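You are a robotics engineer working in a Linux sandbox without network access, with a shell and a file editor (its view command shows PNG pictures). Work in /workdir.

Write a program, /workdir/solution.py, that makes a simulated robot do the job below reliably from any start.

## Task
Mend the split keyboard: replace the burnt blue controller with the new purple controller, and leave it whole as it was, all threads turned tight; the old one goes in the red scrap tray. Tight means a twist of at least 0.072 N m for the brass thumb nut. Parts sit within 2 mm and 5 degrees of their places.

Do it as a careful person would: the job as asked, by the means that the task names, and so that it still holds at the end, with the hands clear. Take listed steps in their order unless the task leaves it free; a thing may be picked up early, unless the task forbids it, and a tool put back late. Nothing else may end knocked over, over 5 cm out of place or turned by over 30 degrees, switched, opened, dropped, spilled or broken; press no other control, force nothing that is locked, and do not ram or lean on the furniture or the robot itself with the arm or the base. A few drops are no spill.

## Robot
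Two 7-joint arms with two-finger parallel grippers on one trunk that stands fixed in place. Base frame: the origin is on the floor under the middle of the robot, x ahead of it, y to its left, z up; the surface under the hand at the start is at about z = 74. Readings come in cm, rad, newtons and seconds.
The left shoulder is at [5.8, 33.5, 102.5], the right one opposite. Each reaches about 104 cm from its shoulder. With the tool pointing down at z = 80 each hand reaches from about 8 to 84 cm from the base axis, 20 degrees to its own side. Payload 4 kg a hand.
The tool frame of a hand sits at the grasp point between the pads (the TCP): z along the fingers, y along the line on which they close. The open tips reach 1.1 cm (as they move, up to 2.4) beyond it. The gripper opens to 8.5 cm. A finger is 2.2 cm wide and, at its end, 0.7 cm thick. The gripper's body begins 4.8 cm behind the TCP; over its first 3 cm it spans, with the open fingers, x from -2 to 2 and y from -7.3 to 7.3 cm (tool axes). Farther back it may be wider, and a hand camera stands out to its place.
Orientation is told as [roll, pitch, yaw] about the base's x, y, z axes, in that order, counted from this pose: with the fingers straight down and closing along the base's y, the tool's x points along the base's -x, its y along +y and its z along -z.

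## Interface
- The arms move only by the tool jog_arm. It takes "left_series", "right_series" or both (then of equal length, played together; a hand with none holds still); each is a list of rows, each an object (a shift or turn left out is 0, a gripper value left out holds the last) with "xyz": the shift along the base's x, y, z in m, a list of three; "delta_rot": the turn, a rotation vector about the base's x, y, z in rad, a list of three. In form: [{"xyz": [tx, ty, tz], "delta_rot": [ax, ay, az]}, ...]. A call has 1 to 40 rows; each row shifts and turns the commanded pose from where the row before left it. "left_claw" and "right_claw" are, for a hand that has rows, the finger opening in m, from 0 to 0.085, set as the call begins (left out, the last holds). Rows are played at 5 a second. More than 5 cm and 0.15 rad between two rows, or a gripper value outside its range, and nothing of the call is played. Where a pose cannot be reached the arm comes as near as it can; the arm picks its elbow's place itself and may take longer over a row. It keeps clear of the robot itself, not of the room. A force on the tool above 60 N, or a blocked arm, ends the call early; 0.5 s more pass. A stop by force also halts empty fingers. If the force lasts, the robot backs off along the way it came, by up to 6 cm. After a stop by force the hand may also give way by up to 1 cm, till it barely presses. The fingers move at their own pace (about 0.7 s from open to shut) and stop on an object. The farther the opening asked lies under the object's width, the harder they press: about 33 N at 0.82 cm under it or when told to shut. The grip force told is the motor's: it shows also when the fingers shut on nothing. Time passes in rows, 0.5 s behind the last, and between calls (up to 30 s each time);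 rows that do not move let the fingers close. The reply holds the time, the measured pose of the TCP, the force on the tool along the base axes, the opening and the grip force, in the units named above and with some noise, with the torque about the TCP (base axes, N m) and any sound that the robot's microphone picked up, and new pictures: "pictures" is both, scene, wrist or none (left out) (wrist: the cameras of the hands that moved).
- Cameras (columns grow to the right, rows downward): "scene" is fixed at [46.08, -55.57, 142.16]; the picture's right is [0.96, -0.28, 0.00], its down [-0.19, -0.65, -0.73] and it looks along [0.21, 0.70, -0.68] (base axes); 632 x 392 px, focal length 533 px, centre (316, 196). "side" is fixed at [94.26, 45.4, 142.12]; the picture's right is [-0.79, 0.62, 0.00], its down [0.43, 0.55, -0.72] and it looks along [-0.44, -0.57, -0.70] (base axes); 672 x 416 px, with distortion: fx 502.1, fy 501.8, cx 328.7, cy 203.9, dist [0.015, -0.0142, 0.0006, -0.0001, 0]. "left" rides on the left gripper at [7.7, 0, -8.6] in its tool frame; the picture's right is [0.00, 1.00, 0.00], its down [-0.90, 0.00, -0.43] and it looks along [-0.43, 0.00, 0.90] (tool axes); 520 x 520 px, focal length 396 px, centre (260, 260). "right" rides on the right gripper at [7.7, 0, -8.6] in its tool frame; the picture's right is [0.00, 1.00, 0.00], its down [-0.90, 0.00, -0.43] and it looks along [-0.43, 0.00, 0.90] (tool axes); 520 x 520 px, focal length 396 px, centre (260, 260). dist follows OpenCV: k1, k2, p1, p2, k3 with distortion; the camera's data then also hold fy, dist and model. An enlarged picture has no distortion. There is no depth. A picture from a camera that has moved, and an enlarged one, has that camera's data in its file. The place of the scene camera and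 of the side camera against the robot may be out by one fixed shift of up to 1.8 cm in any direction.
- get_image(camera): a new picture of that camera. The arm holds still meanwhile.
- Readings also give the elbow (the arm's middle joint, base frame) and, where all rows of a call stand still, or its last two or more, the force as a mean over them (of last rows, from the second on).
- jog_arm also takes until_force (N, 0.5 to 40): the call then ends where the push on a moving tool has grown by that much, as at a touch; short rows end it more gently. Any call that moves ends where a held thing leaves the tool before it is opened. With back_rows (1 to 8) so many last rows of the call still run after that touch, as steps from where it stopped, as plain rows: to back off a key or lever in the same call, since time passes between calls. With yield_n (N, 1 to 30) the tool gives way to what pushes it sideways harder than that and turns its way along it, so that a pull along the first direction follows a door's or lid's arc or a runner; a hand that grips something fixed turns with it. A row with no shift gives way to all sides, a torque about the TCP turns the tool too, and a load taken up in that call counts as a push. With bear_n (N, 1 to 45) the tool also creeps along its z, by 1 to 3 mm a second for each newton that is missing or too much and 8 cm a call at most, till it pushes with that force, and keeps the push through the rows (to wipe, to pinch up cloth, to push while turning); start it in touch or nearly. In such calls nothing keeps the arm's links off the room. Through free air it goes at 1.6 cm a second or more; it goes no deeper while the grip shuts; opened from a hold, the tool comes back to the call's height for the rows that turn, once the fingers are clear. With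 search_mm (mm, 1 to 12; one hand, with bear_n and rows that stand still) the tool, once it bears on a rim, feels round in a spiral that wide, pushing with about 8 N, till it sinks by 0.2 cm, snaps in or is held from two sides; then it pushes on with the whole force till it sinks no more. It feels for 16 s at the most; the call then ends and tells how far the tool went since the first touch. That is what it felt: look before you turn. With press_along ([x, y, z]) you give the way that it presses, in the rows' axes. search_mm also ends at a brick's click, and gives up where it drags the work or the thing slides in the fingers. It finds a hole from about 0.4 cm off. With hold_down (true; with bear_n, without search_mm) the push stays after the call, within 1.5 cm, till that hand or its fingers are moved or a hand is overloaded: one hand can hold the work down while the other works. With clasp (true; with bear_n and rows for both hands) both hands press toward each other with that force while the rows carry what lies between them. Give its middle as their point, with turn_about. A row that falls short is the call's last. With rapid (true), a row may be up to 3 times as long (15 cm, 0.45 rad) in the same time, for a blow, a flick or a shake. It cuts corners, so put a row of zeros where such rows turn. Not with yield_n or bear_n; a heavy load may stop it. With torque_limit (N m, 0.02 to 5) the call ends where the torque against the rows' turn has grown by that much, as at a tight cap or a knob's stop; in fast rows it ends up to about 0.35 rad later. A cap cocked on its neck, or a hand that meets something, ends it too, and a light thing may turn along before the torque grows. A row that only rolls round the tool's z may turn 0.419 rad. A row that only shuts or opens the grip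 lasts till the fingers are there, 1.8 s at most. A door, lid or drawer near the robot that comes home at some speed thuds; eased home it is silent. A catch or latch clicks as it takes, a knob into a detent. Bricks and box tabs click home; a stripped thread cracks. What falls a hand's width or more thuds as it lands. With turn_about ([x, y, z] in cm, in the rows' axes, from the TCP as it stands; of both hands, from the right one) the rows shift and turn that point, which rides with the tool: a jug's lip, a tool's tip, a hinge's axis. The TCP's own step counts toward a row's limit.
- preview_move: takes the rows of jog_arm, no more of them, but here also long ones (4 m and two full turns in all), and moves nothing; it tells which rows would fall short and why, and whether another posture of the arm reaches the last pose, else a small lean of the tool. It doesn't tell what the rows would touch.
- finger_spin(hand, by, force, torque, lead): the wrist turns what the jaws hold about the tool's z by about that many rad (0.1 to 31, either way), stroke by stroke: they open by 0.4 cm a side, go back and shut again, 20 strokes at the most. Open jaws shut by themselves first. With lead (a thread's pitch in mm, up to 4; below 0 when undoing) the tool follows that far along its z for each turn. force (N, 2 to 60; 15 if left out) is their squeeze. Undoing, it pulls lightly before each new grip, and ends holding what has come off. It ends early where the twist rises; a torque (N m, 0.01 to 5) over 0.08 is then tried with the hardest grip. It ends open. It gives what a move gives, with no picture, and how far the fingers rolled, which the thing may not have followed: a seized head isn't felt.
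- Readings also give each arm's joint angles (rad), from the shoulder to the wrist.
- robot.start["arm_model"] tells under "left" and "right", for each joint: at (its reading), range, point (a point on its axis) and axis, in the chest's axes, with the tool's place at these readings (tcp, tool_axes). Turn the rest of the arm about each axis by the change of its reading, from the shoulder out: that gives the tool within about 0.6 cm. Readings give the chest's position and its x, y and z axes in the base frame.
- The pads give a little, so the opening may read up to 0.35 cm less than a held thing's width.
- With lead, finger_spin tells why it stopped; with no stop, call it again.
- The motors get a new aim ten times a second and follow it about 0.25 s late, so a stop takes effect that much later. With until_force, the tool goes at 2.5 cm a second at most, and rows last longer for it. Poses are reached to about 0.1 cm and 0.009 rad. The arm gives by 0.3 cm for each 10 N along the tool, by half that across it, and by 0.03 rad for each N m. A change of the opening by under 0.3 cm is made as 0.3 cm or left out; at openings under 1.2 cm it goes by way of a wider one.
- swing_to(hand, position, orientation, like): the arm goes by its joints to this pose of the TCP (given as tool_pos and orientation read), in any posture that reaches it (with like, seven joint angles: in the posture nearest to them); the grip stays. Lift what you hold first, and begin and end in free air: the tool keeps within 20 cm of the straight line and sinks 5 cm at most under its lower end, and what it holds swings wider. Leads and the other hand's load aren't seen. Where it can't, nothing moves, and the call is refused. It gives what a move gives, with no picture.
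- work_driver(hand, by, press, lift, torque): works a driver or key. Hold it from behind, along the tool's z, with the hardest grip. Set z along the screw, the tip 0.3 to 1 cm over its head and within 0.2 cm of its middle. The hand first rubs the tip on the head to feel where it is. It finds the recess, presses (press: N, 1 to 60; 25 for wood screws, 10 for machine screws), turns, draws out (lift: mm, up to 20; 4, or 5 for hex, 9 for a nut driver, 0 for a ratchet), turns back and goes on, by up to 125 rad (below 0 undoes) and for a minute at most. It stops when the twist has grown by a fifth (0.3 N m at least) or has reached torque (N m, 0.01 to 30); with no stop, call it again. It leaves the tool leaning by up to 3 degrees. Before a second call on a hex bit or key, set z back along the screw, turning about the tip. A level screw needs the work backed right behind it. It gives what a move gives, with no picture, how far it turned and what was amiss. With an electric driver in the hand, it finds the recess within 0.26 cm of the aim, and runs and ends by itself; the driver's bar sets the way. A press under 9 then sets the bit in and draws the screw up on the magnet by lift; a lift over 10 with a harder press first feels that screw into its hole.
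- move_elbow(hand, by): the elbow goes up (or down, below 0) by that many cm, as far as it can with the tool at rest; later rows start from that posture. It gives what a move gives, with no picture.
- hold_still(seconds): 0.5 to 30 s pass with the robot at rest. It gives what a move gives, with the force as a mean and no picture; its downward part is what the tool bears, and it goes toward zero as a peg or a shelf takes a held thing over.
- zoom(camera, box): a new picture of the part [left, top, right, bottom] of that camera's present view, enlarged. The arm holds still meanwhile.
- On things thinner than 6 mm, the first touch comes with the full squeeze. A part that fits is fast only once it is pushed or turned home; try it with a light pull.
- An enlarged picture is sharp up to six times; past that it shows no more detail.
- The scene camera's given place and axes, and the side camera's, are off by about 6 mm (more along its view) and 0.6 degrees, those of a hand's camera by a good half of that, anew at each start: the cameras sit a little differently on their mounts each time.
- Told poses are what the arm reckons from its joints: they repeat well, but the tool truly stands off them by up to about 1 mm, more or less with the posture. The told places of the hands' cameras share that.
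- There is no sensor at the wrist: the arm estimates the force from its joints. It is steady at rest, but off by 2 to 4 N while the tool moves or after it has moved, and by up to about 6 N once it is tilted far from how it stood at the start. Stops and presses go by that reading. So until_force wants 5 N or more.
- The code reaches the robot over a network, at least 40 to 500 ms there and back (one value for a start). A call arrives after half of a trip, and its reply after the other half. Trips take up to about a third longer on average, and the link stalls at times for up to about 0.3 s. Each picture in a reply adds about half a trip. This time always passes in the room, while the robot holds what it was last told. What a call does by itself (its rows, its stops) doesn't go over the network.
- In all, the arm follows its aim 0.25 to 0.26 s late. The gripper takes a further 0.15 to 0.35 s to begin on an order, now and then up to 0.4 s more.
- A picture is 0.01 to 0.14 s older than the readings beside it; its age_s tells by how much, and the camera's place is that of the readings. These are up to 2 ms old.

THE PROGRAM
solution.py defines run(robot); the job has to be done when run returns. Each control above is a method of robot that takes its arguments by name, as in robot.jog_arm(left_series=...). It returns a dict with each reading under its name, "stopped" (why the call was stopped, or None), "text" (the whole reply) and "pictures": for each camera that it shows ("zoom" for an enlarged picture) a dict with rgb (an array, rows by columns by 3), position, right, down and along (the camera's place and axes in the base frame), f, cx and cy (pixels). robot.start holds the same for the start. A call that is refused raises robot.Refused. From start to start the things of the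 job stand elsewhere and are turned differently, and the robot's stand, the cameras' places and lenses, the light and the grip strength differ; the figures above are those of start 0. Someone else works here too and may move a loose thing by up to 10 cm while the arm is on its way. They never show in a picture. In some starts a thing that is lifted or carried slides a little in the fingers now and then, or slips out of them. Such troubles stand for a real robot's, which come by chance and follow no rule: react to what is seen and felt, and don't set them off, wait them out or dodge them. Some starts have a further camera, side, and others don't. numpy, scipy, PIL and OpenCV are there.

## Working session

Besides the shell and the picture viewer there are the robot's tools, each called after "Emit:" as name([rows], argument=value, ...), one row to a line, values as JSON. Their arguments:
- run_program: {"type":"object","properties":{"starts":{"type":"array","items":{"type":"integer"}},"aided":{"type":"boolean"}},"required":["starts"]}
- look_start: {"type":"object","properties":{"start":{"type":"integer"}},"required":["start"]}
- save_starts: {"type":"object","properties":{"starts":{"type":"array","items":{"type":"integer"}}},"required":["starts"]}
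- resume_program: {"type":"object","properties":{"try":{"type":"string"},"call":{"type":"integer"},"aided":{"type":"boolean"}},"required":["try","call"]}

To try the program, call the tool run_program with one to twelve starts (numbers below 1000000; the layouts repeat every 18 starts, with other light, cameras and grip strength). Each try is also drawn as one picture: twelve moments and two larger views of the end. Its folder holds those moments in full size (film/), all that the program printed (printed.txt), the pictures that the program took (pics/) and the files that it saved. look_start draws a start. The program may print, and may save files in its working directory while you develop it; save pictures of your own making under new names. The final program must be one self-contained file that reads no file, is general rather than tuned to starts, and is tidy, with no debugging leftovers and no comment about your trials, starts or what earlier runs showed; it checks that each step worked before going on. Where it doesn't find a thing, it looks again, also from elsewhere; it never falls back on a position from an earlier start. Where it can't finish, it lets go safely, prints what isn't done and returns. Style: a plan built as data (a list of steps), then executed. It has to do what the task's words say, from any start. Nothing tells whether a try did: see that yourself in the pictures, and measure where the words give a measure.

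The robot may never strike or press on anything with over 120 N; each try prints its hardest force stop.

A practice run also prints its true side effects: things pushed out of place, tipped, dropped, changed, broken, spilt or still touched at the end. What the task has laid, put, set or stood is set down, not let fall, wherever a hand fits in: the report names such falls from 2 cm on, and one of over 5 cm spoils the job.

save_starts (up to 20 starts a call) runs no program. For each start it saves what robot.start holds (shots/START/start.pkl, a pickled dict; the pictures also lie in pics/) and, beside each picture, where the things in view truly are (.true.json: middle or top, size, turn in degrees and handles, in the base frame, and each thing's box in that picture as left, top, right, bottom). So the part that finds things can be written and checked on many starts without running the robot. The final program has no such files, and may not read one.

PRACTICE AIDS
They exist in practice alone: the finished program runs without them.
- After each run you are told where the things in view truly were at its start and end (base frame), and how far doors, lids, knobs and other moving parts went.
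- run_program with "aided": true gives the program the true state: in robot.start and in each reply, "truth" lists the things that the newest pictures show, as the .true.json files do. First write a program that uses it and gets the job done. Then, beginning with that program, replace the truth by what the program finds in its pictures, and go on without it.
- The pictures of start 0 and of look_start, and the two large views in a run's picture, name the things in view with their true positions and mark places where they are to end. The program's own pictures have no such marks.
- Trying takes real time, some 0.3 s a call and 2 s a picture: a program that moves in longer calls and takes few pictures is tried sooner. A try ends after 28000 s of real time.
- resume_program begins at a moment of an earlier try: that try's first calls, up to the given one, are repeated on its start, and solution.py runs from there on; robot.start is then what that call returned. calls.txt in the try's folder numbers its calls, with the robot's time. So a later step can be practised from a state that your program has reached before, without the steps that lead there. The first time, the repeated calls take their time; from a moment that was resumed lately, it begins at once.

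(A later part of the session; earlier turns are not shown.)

```bash
cd /workdir && cat dev/src/c_parts.py dev/src/d_hand.py
```

```text
# ---------------------------------------------------------------- the things of the job
# The keyboard's axes have their origin on the table, midway between the studs; x runs toward the
# USB end, y toward the keys. A part's origin is the middle of its top face (of its circuit board).

DARK, PAD, GOLD = (-0.33, -0.33, -0.33), (0, 1, -0.3), (1, 0.3, -0.8)
RED, GREEN, BLUE, PURPLE = (1, -1, 0), (-1, 1, 0), (-1, 0, 1), (0, -1, 1)
BRASS, BORE, ORANGE, BEIGE = (0.7, 0.3, -1), (0.5, -1.2, 0), (1, 0, -1), (2, 0, -2)

PIN_PITCH = 0.254
PIN_PLACES = [((index - 5.5) * PIN_PITCH, y) for index in range(12) for y in (-0.762, 0.762)]
HEADER_ROW = [(index - 1.5) * PIN_PITCH for index in range(4)]
STUDS = [(-3.2, 1.3), (3.2, -1.3)]
KEY_TOP, STUD_TOP, NUT_TOP = 2.03, 4.65, 4.85
THUMB_KEYS = [(-5.5, 2.35), (-4.4, 4.05), (-3.8, 5.85)]
LETTER_KEYS = [(x + row, 4.4 + 1.8 * column) for column, x in enumerate((1.05, 1.25, 1.55, 1.15, 0.65))
               for row in (-1.7, 0, 1.7)]


def moved(model, frame):
    return np.c_[carry_points(frame, model[:, :3]), model[:, 3:6] @ frame[:3, :3].T, model[:, 6:]]


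def keyboard_edges():
    key = rectangle(-0.8, 0.8, 0.8, KEY_TOP, ORANGE, 0.3, corner=0.2, pitch=0.3)
    return np.vstack([moved(key, pose(x, y)) for x, y in THUMB_KEYS]
                     + [line((-1.45, 3.55, KEY_TOP), (3.55, 3.55, KEY_TOP), DARK, 0.5, 0.3)]
                     + [line((x - 2.5, y + 0.7, KEY_TOP), (x - 2.5, y - 0.7, KEY_TOP), DARK, 0.5, 0.3)
                        for x, y in LETTER_KEYS[1::3]])


def nut_edges():
    return np.vstack([circles([(0, 0, 0)], 0.2, BORE, count=24), circles([(0, 0, 0)], 0.778, BRASS, 0.79, 67)])


def guard_edges():
    return np.vstack([rectangle(-3.9, 3.9, 1.9, 0, GREEN, corner=0.5, pitch=0.2),
                      circles([(x, y, 0) for x, y in STUDS], -0.25, GREEN, count=16)])


def display_edges():
    return np.vstack([rectangle(-1.9, 1.9, 0.7, 0, RED, 0.12), rectangle(-1.3, 1.7, 0.62, 0.25, GREEN, 0.25)])


def held_display_edges():
    """What shows between the fingers: the pins, both ends, and the rear part of the sides."""
    x = -1.632
    pins = [line(start, end, GOLD, pitch=0.03) for y in HEADER_ROW for start, end in (
        ((x, y - 0.032, -0.78), (x, y - 0.032, -0.66)), ((x, y + 0.032, -0.66), (x, y + 0.032, -0.78)),
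        ((x, y + 0.02, -0.79), (x, y - 0.02, -0.79)))]
    return np.vstack(pins + [
        line((-1.9, 0.6, -0.12), (-1.9, -0.6, -0.12), RED, pitch=0.06),
        line((-1.3, 0.55, 0.25), (-1.3, -0.55, 0.25), GREEN, pitch=0.06),
        line((1.7, -0.55, 0.25), (1.7, 0.55, 0.25), DARK, pitch=0.04),
        line((1.2, -0.7, 0), (1.85, -0.7, 0), RED, pitch=0.04), line((1.85, 0.7, 0), (1.2, 0.7, 0), RED, pitch=0.04)])


def controller_edges(tone, burnt=False):
    pads = [(x, y, 0) for x, y in PIN_PLACES if not burnt or not -1.2 < x < 0.6]
    chip = [] if burnt else [rectangle(-0.75, -0.05, 0.35, 0.1, (0, 0, -1), 0.1)]
    return np.vstack([circles(pads, 0.093, PAD), rectangle(-1.65, 1.65, 0.9, 0, tone, 0.16, corner=0.12)] + chip)


NUT_SOLIDS = [drum(0, 0, 0.2, -1.1, -1.1, BLACK), drum(0, 0, 0.44, -1.1, -0.8, OWN), drum(0, 0, 0.78, -0.8, 0, OWN),
              drum(0, 0, 0.2, 0, 0, BLACK)]
GUARD_SOLIDS = [drum(x, y, 0.24, -0.3, -0.3, PLAIN) for x, y in STUDS] + [block(-3.9, 3.9, -1.9, 1.9, -0.3, 0, OWN)] \
    + [drum(x, y, 0.24, 0, 0, PLAIN) for x, y in STUDS]
DISPLAY_SOLIDS = [block(-0.25, 0.45, -0.35, 0.35, -0.79, -0.12, BLACK), block(-1.73, -1.47, -0.5, 0.5, -0.37, -0.12, BLACK),
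                  block(-1.9, 1.9, -0.7, 0.7, -0.12, 0, OWN), block(-1.3, 1.7, -0.62, 0.62, 0, 0.25, BLACK)]
CONTROLLER_SOLIDS = [block(-1.52, 1.52, y - 0.125, y + 0.125, -0.41, -0.16, BLACK) for y in (-0.762, 0.762)] + [
    block(-1.65, 1.65, -0.9, 0.9, -0.16, 0, OWN), block(-0.75, -0.05, -0.35, 0.35, 0, 0.1, BLACK),
    block(0.98, 1.72, -0.45, 0.45, 0, 0.32, PLAIN)]


@dataclass(frozen=True, eq=False)
class Fixture:
    """A big thing on the table, and the patch of colour that gives it away."""
    name: str
    edges: np.ndarray
    colour: str
    patch: np.ndarray       # the patch's pose in the thing's axes, x along its length
    patch_size: tuple


@dataclass(frozen=True, eq=False)
class Part:
    name: str
    colour: str
    edges: np.ndarray
    held_edges: np.ndarray
    solids: list
    size: tuple             # length, width between the fingers, height of the origin over the foot
    grip_at: tuple          # x of the fingers' middle, depth of the fingertips under the origin
    seat: np.ndarray        # its place in the keyboard's axes
    spot: tuple             # where it waits in the spares tray: x, y, height of what bears it

    @property
    def width(self):
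        return self.size[1]

    @property
    def round(self):
        return self.size[0] == self.size[1]


KEYBOARD = Fixture("keyboard", keyboard_edges(), "orange", pose(-4.62, 4.1, KEY_TOP, yaw=1.12), (5.9, 2.4))
SPARES = Fixture("spares tray", rectangle(-8.5, 8.5, 10.5, 1.2, BEIGE, 1.2, corner=1.2, pitch=0.4),
                 "beige", pose(z=0.8, yaw=np.pi / 2), (21.0, 17.0))
SCRAP = Fixture("scrap tray", rectangle(-4.5, 4.5, 5.5, 2.2, RED, 2.2, corner=1.2, pitch=0.3),
                "red", pose(z=1.5, yaw=np.pi / 2), (11.4, 9.6))
TRAY_FLOOR, RAIL_TOP, SCRAP_RIM = 0.4, 1.15, 2.2

NEAR_NUT, FAR_NUT = (
    Part(name, "brass", nut_edges(), nut_edges(), NUT_SOLIDS, (1.56, 1.56, 1.1), (0, 0.95), pose(*stud, NUT_TOP), spot)
    for name, stud, spot in zip(("near thumb nut", "far thumb nut"), STUDS,
                                ((4.0, 6.0, TRAY_FLOOR), (4.0, 1.0, TRAY_FLOOR))))
GUARD = Part("guard", "green", guard_edges(), guard_edges(), GUARD_SOLIDS, (7.8, 3.8, 0.3), (0, 0.65),
             pose(z=3.75), (2.45, -6.16, RAIL_TOP))
DISPLAY = Part("display", "red", display_edges(), held_display_edges(), DISPLAY_SOLIDS, (3.8, 1.4, 0.79), (-0.85, 0.52),
               pose(0.2, 0, 3.05), (-3.6, -1.0, TRAY_FLOOR))
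OLD_CONTROLLER, NEW_CONTROLLER = (
    Part(name, colour, edges, edges, CONTROLLER_SOLIDS, (3.3, 1.8, 0.81), (0, 0.45), pose(0.8, 0, 2.12), spot)
    for name, colour, edges, spot in (
        ("burnt controller", "blue", controller_edges(BLUE, burnt=True), (-3.8, -6.5, TRAY_FLOOR)),
        ("new controller", "purple", controller_edges(PURPLE), (-3.5, 6.0, TRAY_FLOOR))))


def patches(views, colour, frame, half, cell, bridge):
    """Patches of a colour on the level of a pose, within `half` of it: pose (x along it), length, width."""
    seen = np.max([view.from_above(view.mask(colour), frame, half, half, cell) for view in views], axis=0) > 0.5
    found = []
    for contour in cv2.findContours(bridged(seen, bridge / cell), cv2.RETR_EXTERNAL, cv2.CHAIN_APPROX_SIMPLE)[0]:
        corners = (cv2.boxPoints(cv2.minAreaRect(contour))[:, ::-1] - len(seen) // 2) * cell
        short, long = sorted(np.diff(corners[:3], axis=0), key=np.linalg.norm)
        place = frame @ pose(*corners.mean(axis=0), yaw=wrapped(np.arctan2(long[1], long[0]), np.pi))
        found.append((place, np.linalg.norm(long) + cell, np.linalg.norm(short) + cell))
    return found


def recognise(fixture, views, table):
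    """A fixture's pose in pictures of the whole table, or None."""
    found = []
    for place, *size in patches(views, fixture.colour, pose(60, 0, table + fixture.patch[2, 3]), 55, 0.15, 0.6):
        if np.allclose(size, fixture.patch_size, rtol=0.15, atol=0.8):
            guesses = [place @ pose(yaw=turn) @ inverse(fixture.patch) for turn in (0, np.pi)]
            found += [fit(fixture.edges, views, guess, (0.9, 0.9, 0, 0, 0, 0.15), step=0.3) for guess in guesses
                      if fixture is KEYBOARD or abs(heading(guess)) <= np.pi / 2]
    frame, share = max(found, key=lambda result: result[1], default=(None, 0))
    return frame if share > 0.4 else None


class KeyTracker:
    """Follows the keyboard by the letters on its keys, as they looked when its pose was well known."""
    CELL, LETTER, RANGE = 0.03, 0.66, 0.75

    def __init__(self, view, keyboard):
        self.letters = [(key, self.cut(view, keyboard, key, self.LETTER)) for key in THUMB_KEYS[1:] + LETTER_KEYS]

    def cut(self, view, keyboard, key, half):
        return view.from_above(view.rgb[..., 1], keyboard @ pose(*key, KEY_TOP), half, half, self.CELL)

    def shifts(self, view, keyboard):
        for key, letter in self.letters:
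            scores = cv2.matchTemplate(self.cut(view, keyboard, key, self.LETTER + self.RANGE), letter,
                                       cv2.TM_CCOEFF_NORMED)
            row, column = np.add(np.unravel_index(np.argmax(scores[1:-1, 1:-1]), np.subtract(scores.shape, 2)), 1)
            if scores[row, column] > 0.85 and letter.min() > 0:
                fine = [0.5 * (before - after) / min(before - 2 * top + after, -1e-6) for before, top, after in
                        (scores[row - 1:row + 2, column], scores[row, column - 1:column + 2])]
                yield (*key, *((np.add((row, column), fine) - len(scores) // 2) * self.CELL))

    def follow(self, view, keyboard):
        """The keyboard's pose now, or None if it is not near the pose given."""
        for _ in range(3):
            shifts = np.array(list(self.shifts(view, keyboard)))
            if len(shifts) < 4:
                return None
            x, y, dx, dy = shifts.T
            result = least_squares(lambda p: np.r_[p[0] - p[2] * y - dx, p[1] + p[2] * x - dy], np.zeros(3),
                                   loss="soft_l1", f_scale=0.01)
            keyboard = keyboard @ pose(*result.x[:2], yaw=result.x[2])
        return keyboard if np.sum(np.hypot(*result.fun.reshape(2, -1)) < 0.04) >= 4 else None


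# ---------------------------------------------------------------- the hand and its camera


class Trouble(Exception):
    """A step did not work as it should; it may be tried again."""


def fingertip_reach(gap):
    return float(np.interp(gap, (1.8, 3.0, 3.8, 5.0, 8.5), (2.4, 2.36, 2.27, 2.08, 1.07)))


class Hand:
    """An arm. Its pose lies midway between the pads: z away from the fingertips, y along the closing line."""
    OPEN, ROW_TURN, ROW_ROLL, MOST_YAW = 8.5, 0.14, 0.41, 1.1

    def __init__(self, robot, side):
        self.robot, self.side, self.reply, self.snapped = robot, side, robot.start, False
        self.wrist_zero = self.reading("joint angles")[-1] - heading(self.pose)
        self.anchor()

    def reading(self, name):
        return self.reply[f"{self.side}_{name}"]

    @property
    def pose(self):
        return pose(*self.reading("tool_pos"), *self.reading("orientation"))

    def holds(self, width):
        return abs(self.reading("finger_gap") - width) < 0.25 and self.reading("grip_force") > 5

    def anchor(self):
        """Takes the measured pose for the commanded one; the yaw counts whole turns of the wrist."""
        self.aim = self.pose
        wrist = self.reading("joint angles")[-1] - self.wrist_zero
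        self.yaw = wrist + wrapped(heading(self.aim) - wrist)

    def between(self, start, goal, pace):
        """Poses a row apart on the straight way to a goal, turning the way that the wrist has room for."""
        turn = wrapped(heading(goal) - heading(start))
        if abs(turn) > 0.2:
            turn = self.MOST_YAW - (self.MOST_YAW - heading(goal)) % (2 * np.pi) - self.yaw
        lean = step_between(pose(yaw=turn) @ start, goal)[3:]
        shift = goal[:3, 3] - start[:3, 3]
        count = int(np.ceil(max(1, np.linalg.norm(shift) / pace, (abs(turn) + np.linalg.norm(lean)) / self.ROW_TURN)))
        parts = np.arange(1, count + 1) / count
        frames = np.array([pose(yaw=turn * part) @ start @ steps_to_poses([0, 0, 0, *lean * part]) for part in parts])
        frames[:, :3, 3] = start[:3, 3] + np.outer(parts, shift)
        return list(frames)

    def rows(self, frames):
        tools = np.array([self.aim] + frames)
        turns = Rotation.from_matrix(tools[1:, :3, :3] @ tools[:-1, :3, :3].swapaxes(1, 2)).as_rotvec()
        return [{"xyz": (shift / 100).tolist(), "delta_rot": turn.tolist()}
                for shift, turn in zip(np.diff(tools[:, :3, 3], axis=0), turns)]

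    def play(self, frames, claw=None, **options):
        """Runs through poses, a row each; gives the reason for a stop, or None."""
        if claw is not None:
            options[f"{self.side}_claw"] = claw / 100
        for first in range(0, len(frames), 40):
            batch = frames[first:first + 40]
            self.reply = self.robot.jog_arm(**{f"{self.side}_series": self.rows(batch)}, **options)
            self.yaw += np.sum(wrapped(np.diff([heading(frame) for frame in [self.aim] + batch])))
            self.aim = batch[-1]
            self.snapped |= "snap" in self.reply["text"]
            if self.reply["stopped"]:
                break
        miss = step_between(self.aim, self.pose)
        fell_short = np.linalg.norm(miss[:3]) > 0.25 or np.linalg.norm(miss[3:]) > 0.04
        if self.reply["stopped"] or fell_short and np.linalg.norm(self.reading("contact_force")) < 9:
            self.anchor()
        return self.reply["stopped"]

    def follow(self, frames, claw=None):
        stopped = self.play(frames + frames[-1:], claw)
        if stopped:
            raise Trouble(f"the move was stopped: {stopped}")

    def move(self, goal, pace=3.0, claw=None):
        self.follow(self.between(self.aim, goal, pace), claw)

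    def lift(self, by, pace=1.0):
        self.move(shifted(self.aim, z=by), pace)

    def set_claw(self, claw):
        self.follow([self.aim] * 4, claw)

    def settle(self, goal):
        """Comes down to a pose in short steps, and learns from them how far the arm stands off its aim."""
        for count, height in enumerate((0.6, 0.4, 0.2, 0.0), 1):
            self.move(shifted(goal, z=height), pace=1.0)
            self.aim = self.aim @ steps_to_poses(step_between(self.aim, self.pose) / count)
        if np.abs(step_between(self.pose, goal)[:3]).max() > 0.2:
            raise Trouble("the hand does not get to its place")

    def push(self, goal, force=6, pace=0.08):
        """Goes toward a pose until the push has grown by `force`; tells whether it has."""
        stopped = self.play(self.between(self.aim, goal, pace), until_force=force)
        if stopped and "force" not in stopped:
            raise Trouble(f"the move was stopped: {stopped}")
        return bool(stopped)

    def lower(self, by, force=6, pace=0.08):
        return self.push(shifted(self.aim, z=-by), force, pace)

    def press_till_snap(self):
        """Presses down, harder each time, until something is heard to snap in."""
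        for force in (24, 31, 38):
            if not self.snapped and not self.lower(0.095 * force, force, pace=0.1):
                self.move(at_height(self.aim, self.pose[2, 3] + 0.1), pace=0.5)

    def roll(self, angle, claw):
        """Sets the fingers, then rolls the wrist alone."""
        count = max(1, int(np.ceil(abs(angle) / self.ROW_ROLL)))
        self.follow([self.aim] * 4 + [self.aim @ pose(yaw=angle * (row + 1) / count) for row in range(count)], claw)

    def spin(self, **arguments):
        self.reply = self.robot.finger_spin(hand=self.side, **arguments)
        self.anchor()
        return self.reply["stopped"] or ""


class Camera:
    """A hand's camera. Its told pose is steadier than the hand's, so a view takes the hand's pose from it."""

    def __init__(self, robot, hand):
        self.robot, self.hand = robot, hand
        self.lens = robot.start["pictures"][hand.side]
        self.mount = self.told_mount = inverse(hand.pose) @ camera_pose(self.lens)
        self.offset, self.gains = np.eye(4), np.ones(3)

    def balance(self, views):
        """Takes the table, which fills most of these views, for grey."""
        grey = np.median(np.vstack([view.rgb[:300].reshape(-1, 3) for view in views]), axis=0)
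        self.gains = self.gains * grey.mean() / grey
        for view in views:
            view.rgb *= grey.mean() / grey

    def view(self, picture):
        return View(picture, self.offset @ camera_pose(picture) @ inverse(self.told_mount), self.mount, self.gains)

    def wide(self):
        return self.view(self.robot.get_image(camera=self.hand.side)["pictures"][self.hand.side])

    def zoom(self, target, half):
        """An enlarged picture of what lies within `half` cm of a pose."""
        local = (inverse(self.hand.pose @ self.mount) @ target)[:3, 3]
        scale, size = self.lens["f"] / max(local[2], 1.0), min(self.lens["rgb"].shape[:2])
        reach = int(np.clip(half * scale, size / 12, size / 2))
        column, row = (int(np.clip(middle + scale * offset, reach, size - reach))
                       for middle, offset in zip((self.lens["cx"], self.lens["cy"]), local))
        box = [column - reach, row - reach, column + reach, row + reach]
        return self.robot.zoom(camera=self.hand.side, box=box)["pictures"]["zoom"]

    def close(self, target, half):
        return self.view(self.zoom(target, half))

    def tie_to_hand(self, shots):
        """Brings the told camera poses in line with the hand's, from (hand pose, picture) at opposite yaws."""
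        self.mount = self.told_mount = mean_pose([inverse(hand) @ camera_pose(picture) for hand, picture in shots])
        self.offset = pose(*np.mean([(hand @ self.mount - camera_pose(picture))[:3, 3] for hand, picture in shots], axis=0))

    def calibrate(self, shots, keyboard):
        """Finds the true mount and the keyboard's pose from shots of both nuts; the height is known."""
        self.tie_to_hand(shots)
        views, nuts = [self.view(picture) for _, picture in shots], [pose(*stud, NUT_TOP) for stud in STUDS]
        for reach in (1.0, 0.2):
            marks = []
            for view, nut in itertools.product(views, nuts):
                frame, share = fit(NEAR_NUT.edges, [view], keyboard @ nut, (reach, reach, 0, 0, 0, 0))
                if share > 0.45:
                    marks.append((view, nut, view.project(frame[:3, 3])))
            if len(marks) < 1.5 * len(views):
                raise Trouble("the thumb nuts don't show clearly")
            keyboard = self.adjust(views, marks, keyboard)
        return keyboard

    def adjust(self, views, marks, keyboard):
        def errors(guess):
            found = []
            for view in views:
                view.frame = view.hand @ self.told_mount @ steps_to_poses(guess[:6])
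            for view, nut, pixel in marks:
                point = (keyboard @ pose(*guess[6:8], yaw=guess[8]) @ nut)[:3, 3]
                found += list((view.project(point) - pixel) / view.scale_at(point) / 0.01)
            return np.r_[found, guess[:3] / 0.4, guess[3:6] / 0.008]

        best = least_squares(errors, np.zeros(9), loss="soft_l1").x
        if np.percentile(np.abs(errors(best)[:-6]), 85) > 5:
            raise Trouble("the views of the thumb nuts disagree")
        self.mount = self.told_mount @ steps_to_poses(best[:6])
        return keyboard @ pose(*best[6:8], yaw=best[8])
```

```bash
cd /workdir && cat dev/src/e_job.py
```

```text
# ---------------------------------------------------------------- the job

TABLE_GUESS = 74.0
SHOULDER = np.array([5.8, -33.5])
LEFT_REST = pose(28, 48, 108)
SURVEY_POINTS = [(48, -28), (48, -4), (45, 17)]
CALIBRATION_POSES = [pose(yaw=yaw) @ pose(*place) for yaw in (0, -3.12)
                     for place in ((0, -2.5, 10.5), (-2, 4, 17), (1, 2.5, 10.5))]
THREAD_PITCH, THREAD_TRAVEL, STROKE = 0.07, 0.42, 5.0
TIGHTENING_TORQUES = (0.12, 0.12, 0.12, 0.1, 0.09)
STROKE_LEAD = THREAD_PITCH * STROKE / (2 * np.pi)
GOOD_FIT, HOME = 0.5, 0.05


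class Job:
    def __init__(self, robot):
        self.robot = robot
        self.hand = Hand(robot, "right")
        self.camera = Camera(robot, self.hand)
        self.table = TABLE_GUESS
        self.fixtures, self.keys, self.surveys = {}, None, 0
        self.mounted = {NEAR_NUT, FAR_NUT, GUARD, DISPLAY, OLD_CONTROLLER}
        self.last_seen = {}                 # loose part: its pose, in the spares tray's axes
        self.first_rise = {}                # part: how high it seemed to stand before it was taken off
        self.held, self.grip = None, None   # the part in the fingers, and its pose in the hand's axes

    @property
    def keyboard(self):
        return self.fixtures[KEYBOARD]

    @property
    def spares(self):
        return self.fixtures[SPARES]

    def over(self, frame, height):
        """An upright hand pose at a height over the table, turned with the pose where the wrist can."""
        yaw = heading(frame)
        return pose(*frame[:2, 3], self.table + height, yaw=yaw if -1.5 < yaw < 0.1 else 0)

    # ------------------------------------------------------------ getting about

    def clear_height(self, frame):
        """How high the hand has to be there for the fingers and their load to pass over everything."""
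        sag, radius = 2.4, 6.0
        if self.held:
            tilt = np.arccos(np.clip((frame @ self.grip)[2, 2], -1, 1))
            radius = self.held.size[0] / 2 + 1.5
            sag = max(sag, self.held.size[2] - self.grip[2, 3]) + np.sin(min(tilt, 1.5)) * self.held.size[0] / 2
        if not self.fixtures:
            return self.table + sag + STUD_TOP + 0.8
        to_studs = min(apart(frame, self.keyboard @ pose(*stud)) for stud in STUDS)
        to_walls = min(apart(frame, self.keyboard @ pose(-1.2, 5.2)) - 9.5, apart(frame, self.fixtures[SCRAP]) - 7)
        tops = [top - 0.8 * max(0.0, distance - radius - 1) for top, distance in
                ((STUD_TOP, to_studs), (SCRAP_RIM, to_walls), (TRAY_FLOOR + NEAR_NUT.size[2], 0))]
        return self.table + sag + max(tops) + 0.8

    def travel(self, goal, claw=None):
        """Up, across and down to a hand pose."""
        hand, pace = self.hand, 2.0 if self.held else 4.0

        def raised(frame):
            return at_height(frame, max(frame[2, 3], self.clear_height(frame)))

        start = raised(hand.aim)
        across = [raised(frame) for frame in hand.between(start, raised(goal), pace)]
        hand.follow(hand.between(hand.aim, start, pace / 2) + [start] + across + across[-1:]
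                    + hand.between(across[-1], goal, pace / 2), claw)

    def carry(self, frame):
        """Brings the held part to a pose."""
        self.travel(frame @ inverse(self.grip))
        if apart(self.hand.pose @ self.grip, frame) > 0.3:
            self.hand.settle(frame @ inverse(self.grip))

    # ------------------------------------------------------------ looking

    def survey(self):
        """Finds the keyboard and both trays; each further look is taken from somewhere else."""
        for _ in range(3):
            dx, dy = ((0, 0), (-7, 6), (4, -6))[self.surveys % 3]
            views = []
            for x, y in SURVEY_POINTS:
                self.travel(pose(x + dx, y + dy, self.table + 32), claw=None if self.held else Hand.OPEN)
                views.append(self.camera.wide())
            self.camera.balance(views)
            found = {fixture: recognise(fixture, views, self.table) for fixture in (KEYBOARD, SPARES, SCRAP)}
            missing = [fixture.name for fixture, frame in found.items() if frame is None]
            if not missing:
                self.fixtures = found
                return
            self.surveys += 1
        raise Trouble(f"not found: {', '.join(missing)}")

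    def update(self, fixture):
        """Measures a fixture's pose anew from where the hand is; if it has gone, finds it and starts over."""
        view = self.camera.wide()
        if fixture is KEYBOARD:
            frame = self.keys.follow(view, self.keyboard)
        else:
            frame, share = fit(fixture.edges, [view], self.fixtures[fixture], (0.6, 0.6, 0, 0, 0, 0.03), step=0.2)
            frame = frame if share > 0.35 else None
        if frame is None:
            self.survey()
            raise Trouble(f"the {fixture.name} was not where it had been")
        self.fixtures[fixture] = frame

    def sight(self, part, guess, spread):
        """A part's pose near a guess, seen from where the hand is, or None."""
        view = self.camera.close(guess, part.size[0] / 2 + 1)
        frame, share = fit(part.edges, [view], guess, np.multiply(spread, (1, 1, 1, 1, 1, not part.round)))
        return frame if share > GOOD_FIT else None

    def look_at_seat(self, part):
        """The pose of a part on or just over its seat, or None; its height is where the line of sight passes the seat."""
        self.travel(self.over(self.keyboard @ part.seat, 10.5), claw=max(4.0, part.width + 1.4))
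        self.update(KEYBOARD)
        seat = self.keyboard @ part.seat
        frame = self.sight(part, seat @ pose(z=0.15), (0.15, 0.15, 0.4, 0.02, 0.05, 0.03))
        if frame is None:
            return None
        ray = (frame - self.hand.pose @ self.camera.mount)[:3, 3]
        return shifted(frame, *ray * ((seat - frame)[:2, 3] @ ray[:2]) / (ray[:2] @ ray[:2]))

    def seat_error(self, part, frame):
        """How far a pose is from the part's seat: sideways, upward, in angle."""
        miss = step_between(self.keyboard @ part.seat, frame)
        turn = np.arccos(np.clip(frame[2, 2], -1, 1)) if part.round else np.linalg.norm(miss[3:])
        return np.linalg.norm(miss[:2]), miss[2], turn

    def whereabouts(self, part):
        return self.spares @ self.last_seen.get(part, pose(*part.spot[:2]))

    def note(self, part, frame):
        self.last_seen[part] = inverse(self.spares) @ frame

    def locate(self, part):
        """The pose of a loose part: looks where it was last, then over more and more of the table."""
        last, tried = self.whereabouts(part), []
        lookouts = [pose(last[0, 3] + dx, last[1, 3] - 3, self.table + z) for dx, z in ((0, 11), (-4, 24))] \
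            + [pose(x + dx, y, self.table + 26) for dx in (4, -8) for x, y in SURVEY_POINTS]
        for lookout in lookouts:
            self.travel(lookout, claw=Hand.OPEN)
            level = pose(60, 0, self.table + TRAY_FLOOR + part.size[2])
            found = [place for place, length, width in patches([self.camera.wide()], part.colour, level, 55, 0.08, 0.4)
                     if 0.3 * part.size[0] < length < 1.5 * part.size[0] + 0.5 and width > 0.4]
            for place in sorted(found, key=lambda place: apart(place, last))[:4]:
                if all(apart(place, other) > 1 for other in tried) and self.may_lie_at(part, place):
                    tried.append(place)
                    frame = self.examine(part, place)
                    if frame is not None:
                        self.note(part, frame)
                        return frame
        raise Trouble(f"the {part.name} is not to be found")

    def may_lie_at(self, part, place):
        """Leaves out what lies beyond reach, and the other nut."""
        twins = [other for other in self.last_seen if other.colour == part.colour and other is not part]
        return np.linalg.norm(place[:2, 3] - SHOULDER) < 78 \
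            and all(apart(place, self.whereabouts(twin)) > 1.2 or twin in self.mounted for twin in twins)

    def examine(self, part, place):
        """The pose of the part at a patch of its colour, from two close views, or None."""
        views, half = [], part.size[0] / 2 + 1.8
        for side in (-3, 3):
            self.travel(pose(place[0, 3], place[1, 3] + side, self.table + 11), claw=Hand.OPEN)
            views.append(self.camera.close(place, half))
        masks = [view.mask(part.colour) for view in views]

        def overlap(level):
            first, second = (view.from_above(mask, level, half + 2, half + 2, 0.06) for view, mask in zip(views, masks))
            return np.sum(first * second) / (np.sum(first + second) + 1)

        level = max((at_height(place, self.table + z) for z in np.arange(0.2, 6, 0.08)), key=overlap)
        found = patches(views, part.colour, level, half + 2, 0.04, 0.8)
        if not found:
            return None
        middle = max(found, key=lambda patch: patch[1] * patch[2] / (1 + apart(patch[0], place)))[0]
        turns = (0,) if part.round else (0, np.pi)
        spread = (0.17 * part.size[0] + 0.1, 0.35, 0.07, 0, 0, 0 if part.round else 0.1)
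        guesses = [fit(part.edges, views, middle @ pose(z=0.3 * part.round, yaw=turn), spread)[0] for turn in turns]
        free = np.array([0.2, 0.2, 0.4, 0.1, 0.1, 0 if part.round else 0.1])
        frame, share = max((refine(part.edges, views, guess, guess, free) for guess in guesses), key=lambda r: r[1])
        return frame if share > GOOD_FIT else None

    def check_grip(self):
        """Measures how the part sits in the fingers."""
        part = self.held
        if not self.hand.holds(part.width):
            raise Trouble(f"the {part.name} is not in the fingers")
        view = self.camera.close(self.hand.pose @ self.grip, part.size[0] / 2 + 0.8)
        spread = (0.55, 0.12, 0.4, 0.02, 0.2, 0 if part.round else 0.02)
        frame, share = fit(part.held_edges, [view], view.hand @ self.grip, spread)
        if share < GOOD_FIT:
            raise Trouble(f"the {part.name} does not show clearly in the fingers")
        self.grip = inverse(view.hand) @ frame

    # ------------------------------------------------------------ taking and letting go

    @staticmethod
    def usual_grip(part):
        x, depth = part.grip_at
        return pose(-x, 0, depth - fingertip_reach(part.width))

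    def reach_for(self, part, frame):
        """Brings the open fingers down on both sides of a part."""
        goal = frame @ inverse(self.usual_grip(part))
        self.travel(shifted(goal, z=2.0), claw=part.width + 1.15)
        if part not in self.mounted and self.sight(part, frame, (0.2, 0.2, 0.1, 0.02, 0.05, 0.05)) is None:
            raise Trouble(f"the {part.name} is no longer where it was")
        self.hand.settle(shifted(goal, z=1.2))
        if self.hand.push(goal, force=9, pace=0.25) and self.hand.pose[2, 3] > goal[2, 3] + 0.15:
            raise Trouble(f"something is in the way beside the {part.name}")

    def close_on(self, part):
        self.hand.set_claw(part.width - 0.85)
        if not self.hand.holds(part.width):
            raise Trouble(f"the fingers missed the {part.name}")
        self.held, self.grip = part, self.usual_grip(part)

    def let_go(self):
        """Opens the fingers and draws them out upward."""
        part, self.held = self.held, None
        self.note(part, self.hand.pose @ self.grip)
        self.hand.set_claw(part.width + 1.1)
        self.hand.move(self.hand.aim @ pose(z=2.0), pace=0.5)

    def take(self, part):
        """Gets a part into the fingers, from the keyboard or from wherever it lies."""
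        if self.held is not part:
            frame = self.look_at_seat(part) if part in self.mounted else None
            if frame is None:
                self.mounted.discard(part)
                self.pick_up(part)
            else:
                rise = self.seat_error(part, frame)[1]
                rise -= self.first_rise.setdefault(part, rise)
                self.unscrew(part, rise) if part.round else self.pull_off(part)
        self.check_grip()

    def pick_up(self, part):
        frame = self.locate(part)
        if part is GUARD and abs(heading(frame)) > np.pi / 2:
            frame = frame @ pose(yaw=np.pi)
        self.reach_for(part, pose(*frame[:3, 3], yaw=0 if part.round else heading(frame)))
        self.close_on(part)
        self.hand.lift(1.2, pace=0.3)

    def pull_off(self, part):
        self.reach_for(part, self.keyboard @ part.seat)
        self.close_on(part)
        self.hand.lift(1.5, pace=0.1)
        self.mounted.discard(part)

    def set_down(self, frame):
        """Lowers the held part from just over a pose until it is borne."""
        self.hand.move(shifted(frame, z=0.5) @ inverse(self.grip), pace=0.7)
        if not self.hand.lower(1.4, pace=0.1):
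            raise Trouble(f"nothing bears the {self.held.name} there")
        self.let_go()

    # ------------------------------------------------------------ threads

    def on_stud(self, nut, rise):
        return pose(*(self.keyboard @ nut.seat)[:3, 3]) @ pose(z=rise)

    def strokes(self, nut, travel):
        """Runs a nut up (or down) its thread by at most `travel`, in long turns of the wrist."""
        ends = (-STROKE, 0.0) if travel > 0 else (0.0, -STROKE)
        for _ in range(int(abs(travel) / STROKE_LEAD)):
            self.hand.roll(ends[0] - self.hand.yaw, claw=nut.width + 0.9)
            self.hand.roll(ends[1] - self.hand.yaw, claw=nut.width - 0.6)
            if not self.hand.holds(nut.width):
                raise Trouble(f"the fingers missed the {nut.name}")
        self.hand.roll(-self.hand.yaw, claw=nut.width + 0.9)

    def unscrew(self, nut, rise):
        self.reach_for(nut, self.on_stud(nut, THREAD_TRAVEL / 2))
        self.strokes(nut, max(0.0, THREAD_TRAVEL - max(0.0, rise)))
        self.hand.lift(THREAD_TRAVEL / 2)
        for _ in range(4):
            if "come off" in self.hand.spin(by=-20, lead=-10 * THREAD_PITCH):
                self.close_on(nut)
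                self.hand.lift(1.2, pace=0.2)
                self.mounted.discard(nut)
                return
        raise Trouble(f"the {nut.name} does not come off")

    def start_thread(self, nut):
        """Gives the held nut its first turn on the stud, about its own axis."""
        axis = pose(*(self.hand.aim @ self.grip)[:3, 3])
        turns = np.linspace(0, -STROKE - self.hand.yaw, 41)[1:]
        self.hand.follow([axis @ pose(z=turn * STROKE_LEAD / STROKE, yaw=turn) @ inverse(axis) @ self.hand.aim
                          for turn in turns])

    def screw_down(self, nut, rise):
        self.reach_for(nut, self.on_stud(nut, 0.1))
        self.strokes(nut, min(0.0, 0.02 - rise))
        for torque in TIGHTENING_TORQUES:
            if "torque asked" in self.hand.spin(by=20, lead=10 * THREAD_PITCH, torque=torque):
                return
        raise Trouble(f"the {nut.name} does not come tight")

    # ------------------------------------------------------------ mounting

    def offer(self, part, mouth, entered):
        """Lowers the held part onto its seat. It first meets the seat `mouth` over it, and is in at `entered`."""
        self.take(part)
        self.carry(shifted(self.keyboard @ part.seat, z=mouth + 0.45))
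        for dx, dy in ((0, 0), (0, 0), (0.05, 0), (-0.05, 0), (0, 0.05), (0, -0.05)):
            self.update(KEYBOARD)
            self.check_grip()
            seat = self.keyboard @ part.seat @ pose(dx, dy)
            self.hand.settle(shifted(seat, z=mouth + 0.2) @ inverse(self.grip))
            touched = self.hand.push(shifted(seat, z=-0.7) @ inverse(self.grip), force=8)
            rise = self.seat_error(part, self.hand.pose @ self.grip)[1]
            if touched and rise < entered:
                return rise
            self.hand.lift(mouth + 0.45 - rise, pace=0.25)
        raise Trouble(f"the {part.name} does not find its place")

    def rise_of(self, part, most):
        """How much higher a part stands than at first. One that is askew, or over `most`, counts as loose."""
        frame = self.look_at_seat(part)
        if frame is not None:
            sideways, rise, turn = self.seat_error(part, frame)
            rise -= self.first_rise.get(OLD_CONTROLLER if part is NEW_CONTROLLER else part, 0.0)
            if sideways < 0.15 and -0.3 < rise < most and turn < 0.1:
                return rise
        self.mounted.discard(part)
        self.note(part, self.keyboard @ part.seat)
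        raise Trouble(f"the {part.name} is not in its place")

    # ------------------------------------------------------------ the steps of the plan

    def clear_left_arm(self):
        Hand(self.robot, "left").move(LEFT_REST, pace=4.0)

    def calibrate(self):
        """Feels the height of a nut, then sets the camera right by views of both nuts."""
        hand, nut = self.hand, NEAR_NUT
        self.travel(self.over(self.keyboard, 13), claw=Hand.OPEN)
        keyboard, share = fit(KEYBOARD.edges, [self.camera.wide()], self.keyboard, (1, 1, 0, 0, 0, 0.04), step=0.2)
        if share < GOOD_FIT:
            self.survey()
            raise Trouble("the keyboard was not where it had been")
        self.travel(self.over(keyboard @ nut.seat, NUT_TOP + 3.9), claw=0.0)
        if not hand.lower(2.8, pace=0.1):
            raise Trouble("the fingertips did not meet the nut")
        keyboard = at_height(keyboard, hand.pose[2, 3] - fingertip_reach(0) - NUT_TOP)
        hand.lift(2.0)
        shots = []
        for lookout in CALIBRATION_POSES:
            self.travel(pose(*keyboard[:3, 3]) @ lookout, claw=Hand.OPEN)
            shots.append((hand.pose, self.camera.zoom(keyboard @ pose(z=NUT_TOP), 5.2)))
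        self.fixtures[KEYBOARD] = self.camera.calibrate(shots, keyboard)
        self.table = keyboard[2, 3]
        self.fixtures = {fixture: at_height(frame, self.table) for fixture, frame in self.fixtures.items()}
        self.travel(self.over(self.keyboard @ pose(0, 2), 12))
        self.keys = KeyTracker(self.camera.wide(), self.keyboard)

    def lay_aside(self, part):
        self.take(part)

        def spot():
            x, y, bearing = part.spot
            frame = self.spares @ pose(x, y, bearing + part.size[2])
            return frame if part is GUARD else pose(*frame[:3, 3], yaw=min(0.0, heading(frame)))

        self.carry(shifted(spot(), z=2.6))
        self.update(SPARES)
        self.check_grip()
        self.set_down(spot())
        self.travel(self.over(spot(), 8), claw=part.width + 2)
        if self.sight(part, self.whereabouts(part), (0.4, 0.4, 0.1, 0, 0, 0.1)) is None:
            raise Trouble(f"the {part.name} does not lie where it was put")

    def discard(self, part):
        self.take(part)
        away = self.fixtures[SCRAP][:2, 3] - SHOULDER
        bearing = np.arctan2(away[1], away[0])
        lean = np.clip((np.linalg.norm(away) - 69) / 30, 0, 0.7)

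        def spot():
            frame = pose(*self.fixtures[SCRAP][:2, 3], self.table + TRAY_FLOOR, yaw=bearing)
            return frame @ pose(-1.0, 0, part.size[2] + 1.5 * np.sin(lean), pitch=-lean)

        self.carry(shifted(spot(), z=3.0))
        self.update(SCRAP)
        self.check_grip()
        self.set_down(spot())
        self.hand.lift(4.0)
        inside = [place for place, length, _ in patches([self.camera.wide()], part.colour,
                                                       self.fixtures[SCRAP] @ pose(z=1), 4, 0.06, 0.5) if length > 1]
        if not inside:
            raise Trouble(f"the {part.name} does not show in the scrap tray")

    def plug_in(self, part):
        if part not in self.mounted:
            self.hand.snapped = False
            self.offer(part, mouth=0.35, entered=0.26)
            self.mounted.add(part)
            self.hand.press_till_snap()
            self.let_go()
        if self.rise_of(part, most=0.3) > HOME or not self.hand.snapped:
            self.hand.snapped = False
            self.travel(self.keyboard @ part.seat @ pose(part.grip_at[0] - 0.15, 0, fingertip_reach(0) + 1.0), claw=0.0)
            self.hand.lower(1.4)
            self.hand.press_till_snap()
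            if self.rise_of(part, most=0.3) > HOME:
                raise Trouble(f"the {part.name} is not home")

    def set_on_studs(self, part):
        if part not in self.mounted:
            self.offer(part, mouth=1.2, entered=0.2)
            self.mounted.add(part)
            self.let_go()
        self.rise_of(part, most=0.25)

    def screw_on(self, nut):
        if nut not in self.mounted:
            self.offer(nut, mouth=0.9, entered=0.7)
            self.start_thread(nut)
            self.mounted.add(nut)
            self.let_go()
        self.screw_down(nut, self.rise_of(nut, most=0.6))
        if self.rise_of(nut, most=0.6) > 0.1:
            raise Trouble(f"the {nut.name} is tight but not down on the guard")

    def withdraw(self):
        self.travel(pose(45, -20, self.table + 28), claw=Hand.OPEN)

    # ------------------------------------------------------------ after trouble

    def regroup(self):
        """Brings what the job believes in line with the fingers, and gets them free."""
        hand = self.hand
        hand.reply = self.robot.hold_still(seconds=0.5)
        hand.anchor()
        if self.held and not hand.holds(self.held.width):
            self.note(self.held, hand.pose @ self.grip)
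            self.held = None
        elif self.held in self.mounted:
            self.let_go()
        if not self.held:
            hand.set_claw(min(Hand.OPEN, hand.reading("finger_gap") + 1.0))
            hand.lift(3.0)

    def give_up(self):
        """Puts down what the fingers hold, and gets clear."""
        if self.held:
            spot = self.spares @ pose(*self.held.spot[:2], self.held.spot[2] + self.held.size[2])
            self.carry(shifted(spot, z=2.6))
            self.set_down(spot)
        self.withdraw()


# What is to be done, the step that does it, and the parts that it is done with.
PLAN = [
    ("move the left arm aside", Job.clear_left_arm),
    ("find the keyboard and the trays", Job.survey),
    ("calibrate the hand camera", Job.calibrate),
    ("take off the near thumb nut", Job.lay_aside, NEAR_NUT),
    ("take off the far thumb nut", Job.lay_aside, FAR_NUT),
    ("take off the guard", Job.lay_aside, GUARD),
    ("unplug the display", Job.lay_aside, DISPLAY),
    ("put the burnt controller in the scrap tray", Job.discard, OLD_CONTROLLER),
    ("plug in the new controller", Job.plug_in, NEW_CONTROLLER),
    ("plug in the display", Job.plug_in, DISPLAY),
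    ("put the guard back", Job.set_on_studs, GUARD),
    ("screw the near thumb nut tight", Job.screw_on, NEAR_NUT),
    ("screw the far thumb nut tight", Job.screw_on, FAR_NUT),
    ("withdraw the hand", Job.withdraw),
]
ATTEMPTS = 5


def attempt(robot, label, action, *arguments):
    try:
        action(*arguments)
    except (Trouble, robot.Refused) as trouble:
        print(f"{label}: {trouble}")
        return False
    return True


def run(robot):
    job = Job(robot)
    for index, (label, step, *parts) in enumerate(PLAN):
        for _ in range(ATTEMPTS):
            if attempt(robot, label, step, job, *parts):
                break
            attempt(robot, "freeing the hand", job.regroup)
        else:
            attempt(robot, "letting go", job.give_up)
            print("Not done:", "; ".join(label for label, *_ in PLAN[index:]))
            return
    print("The keyboard is mended.")
```

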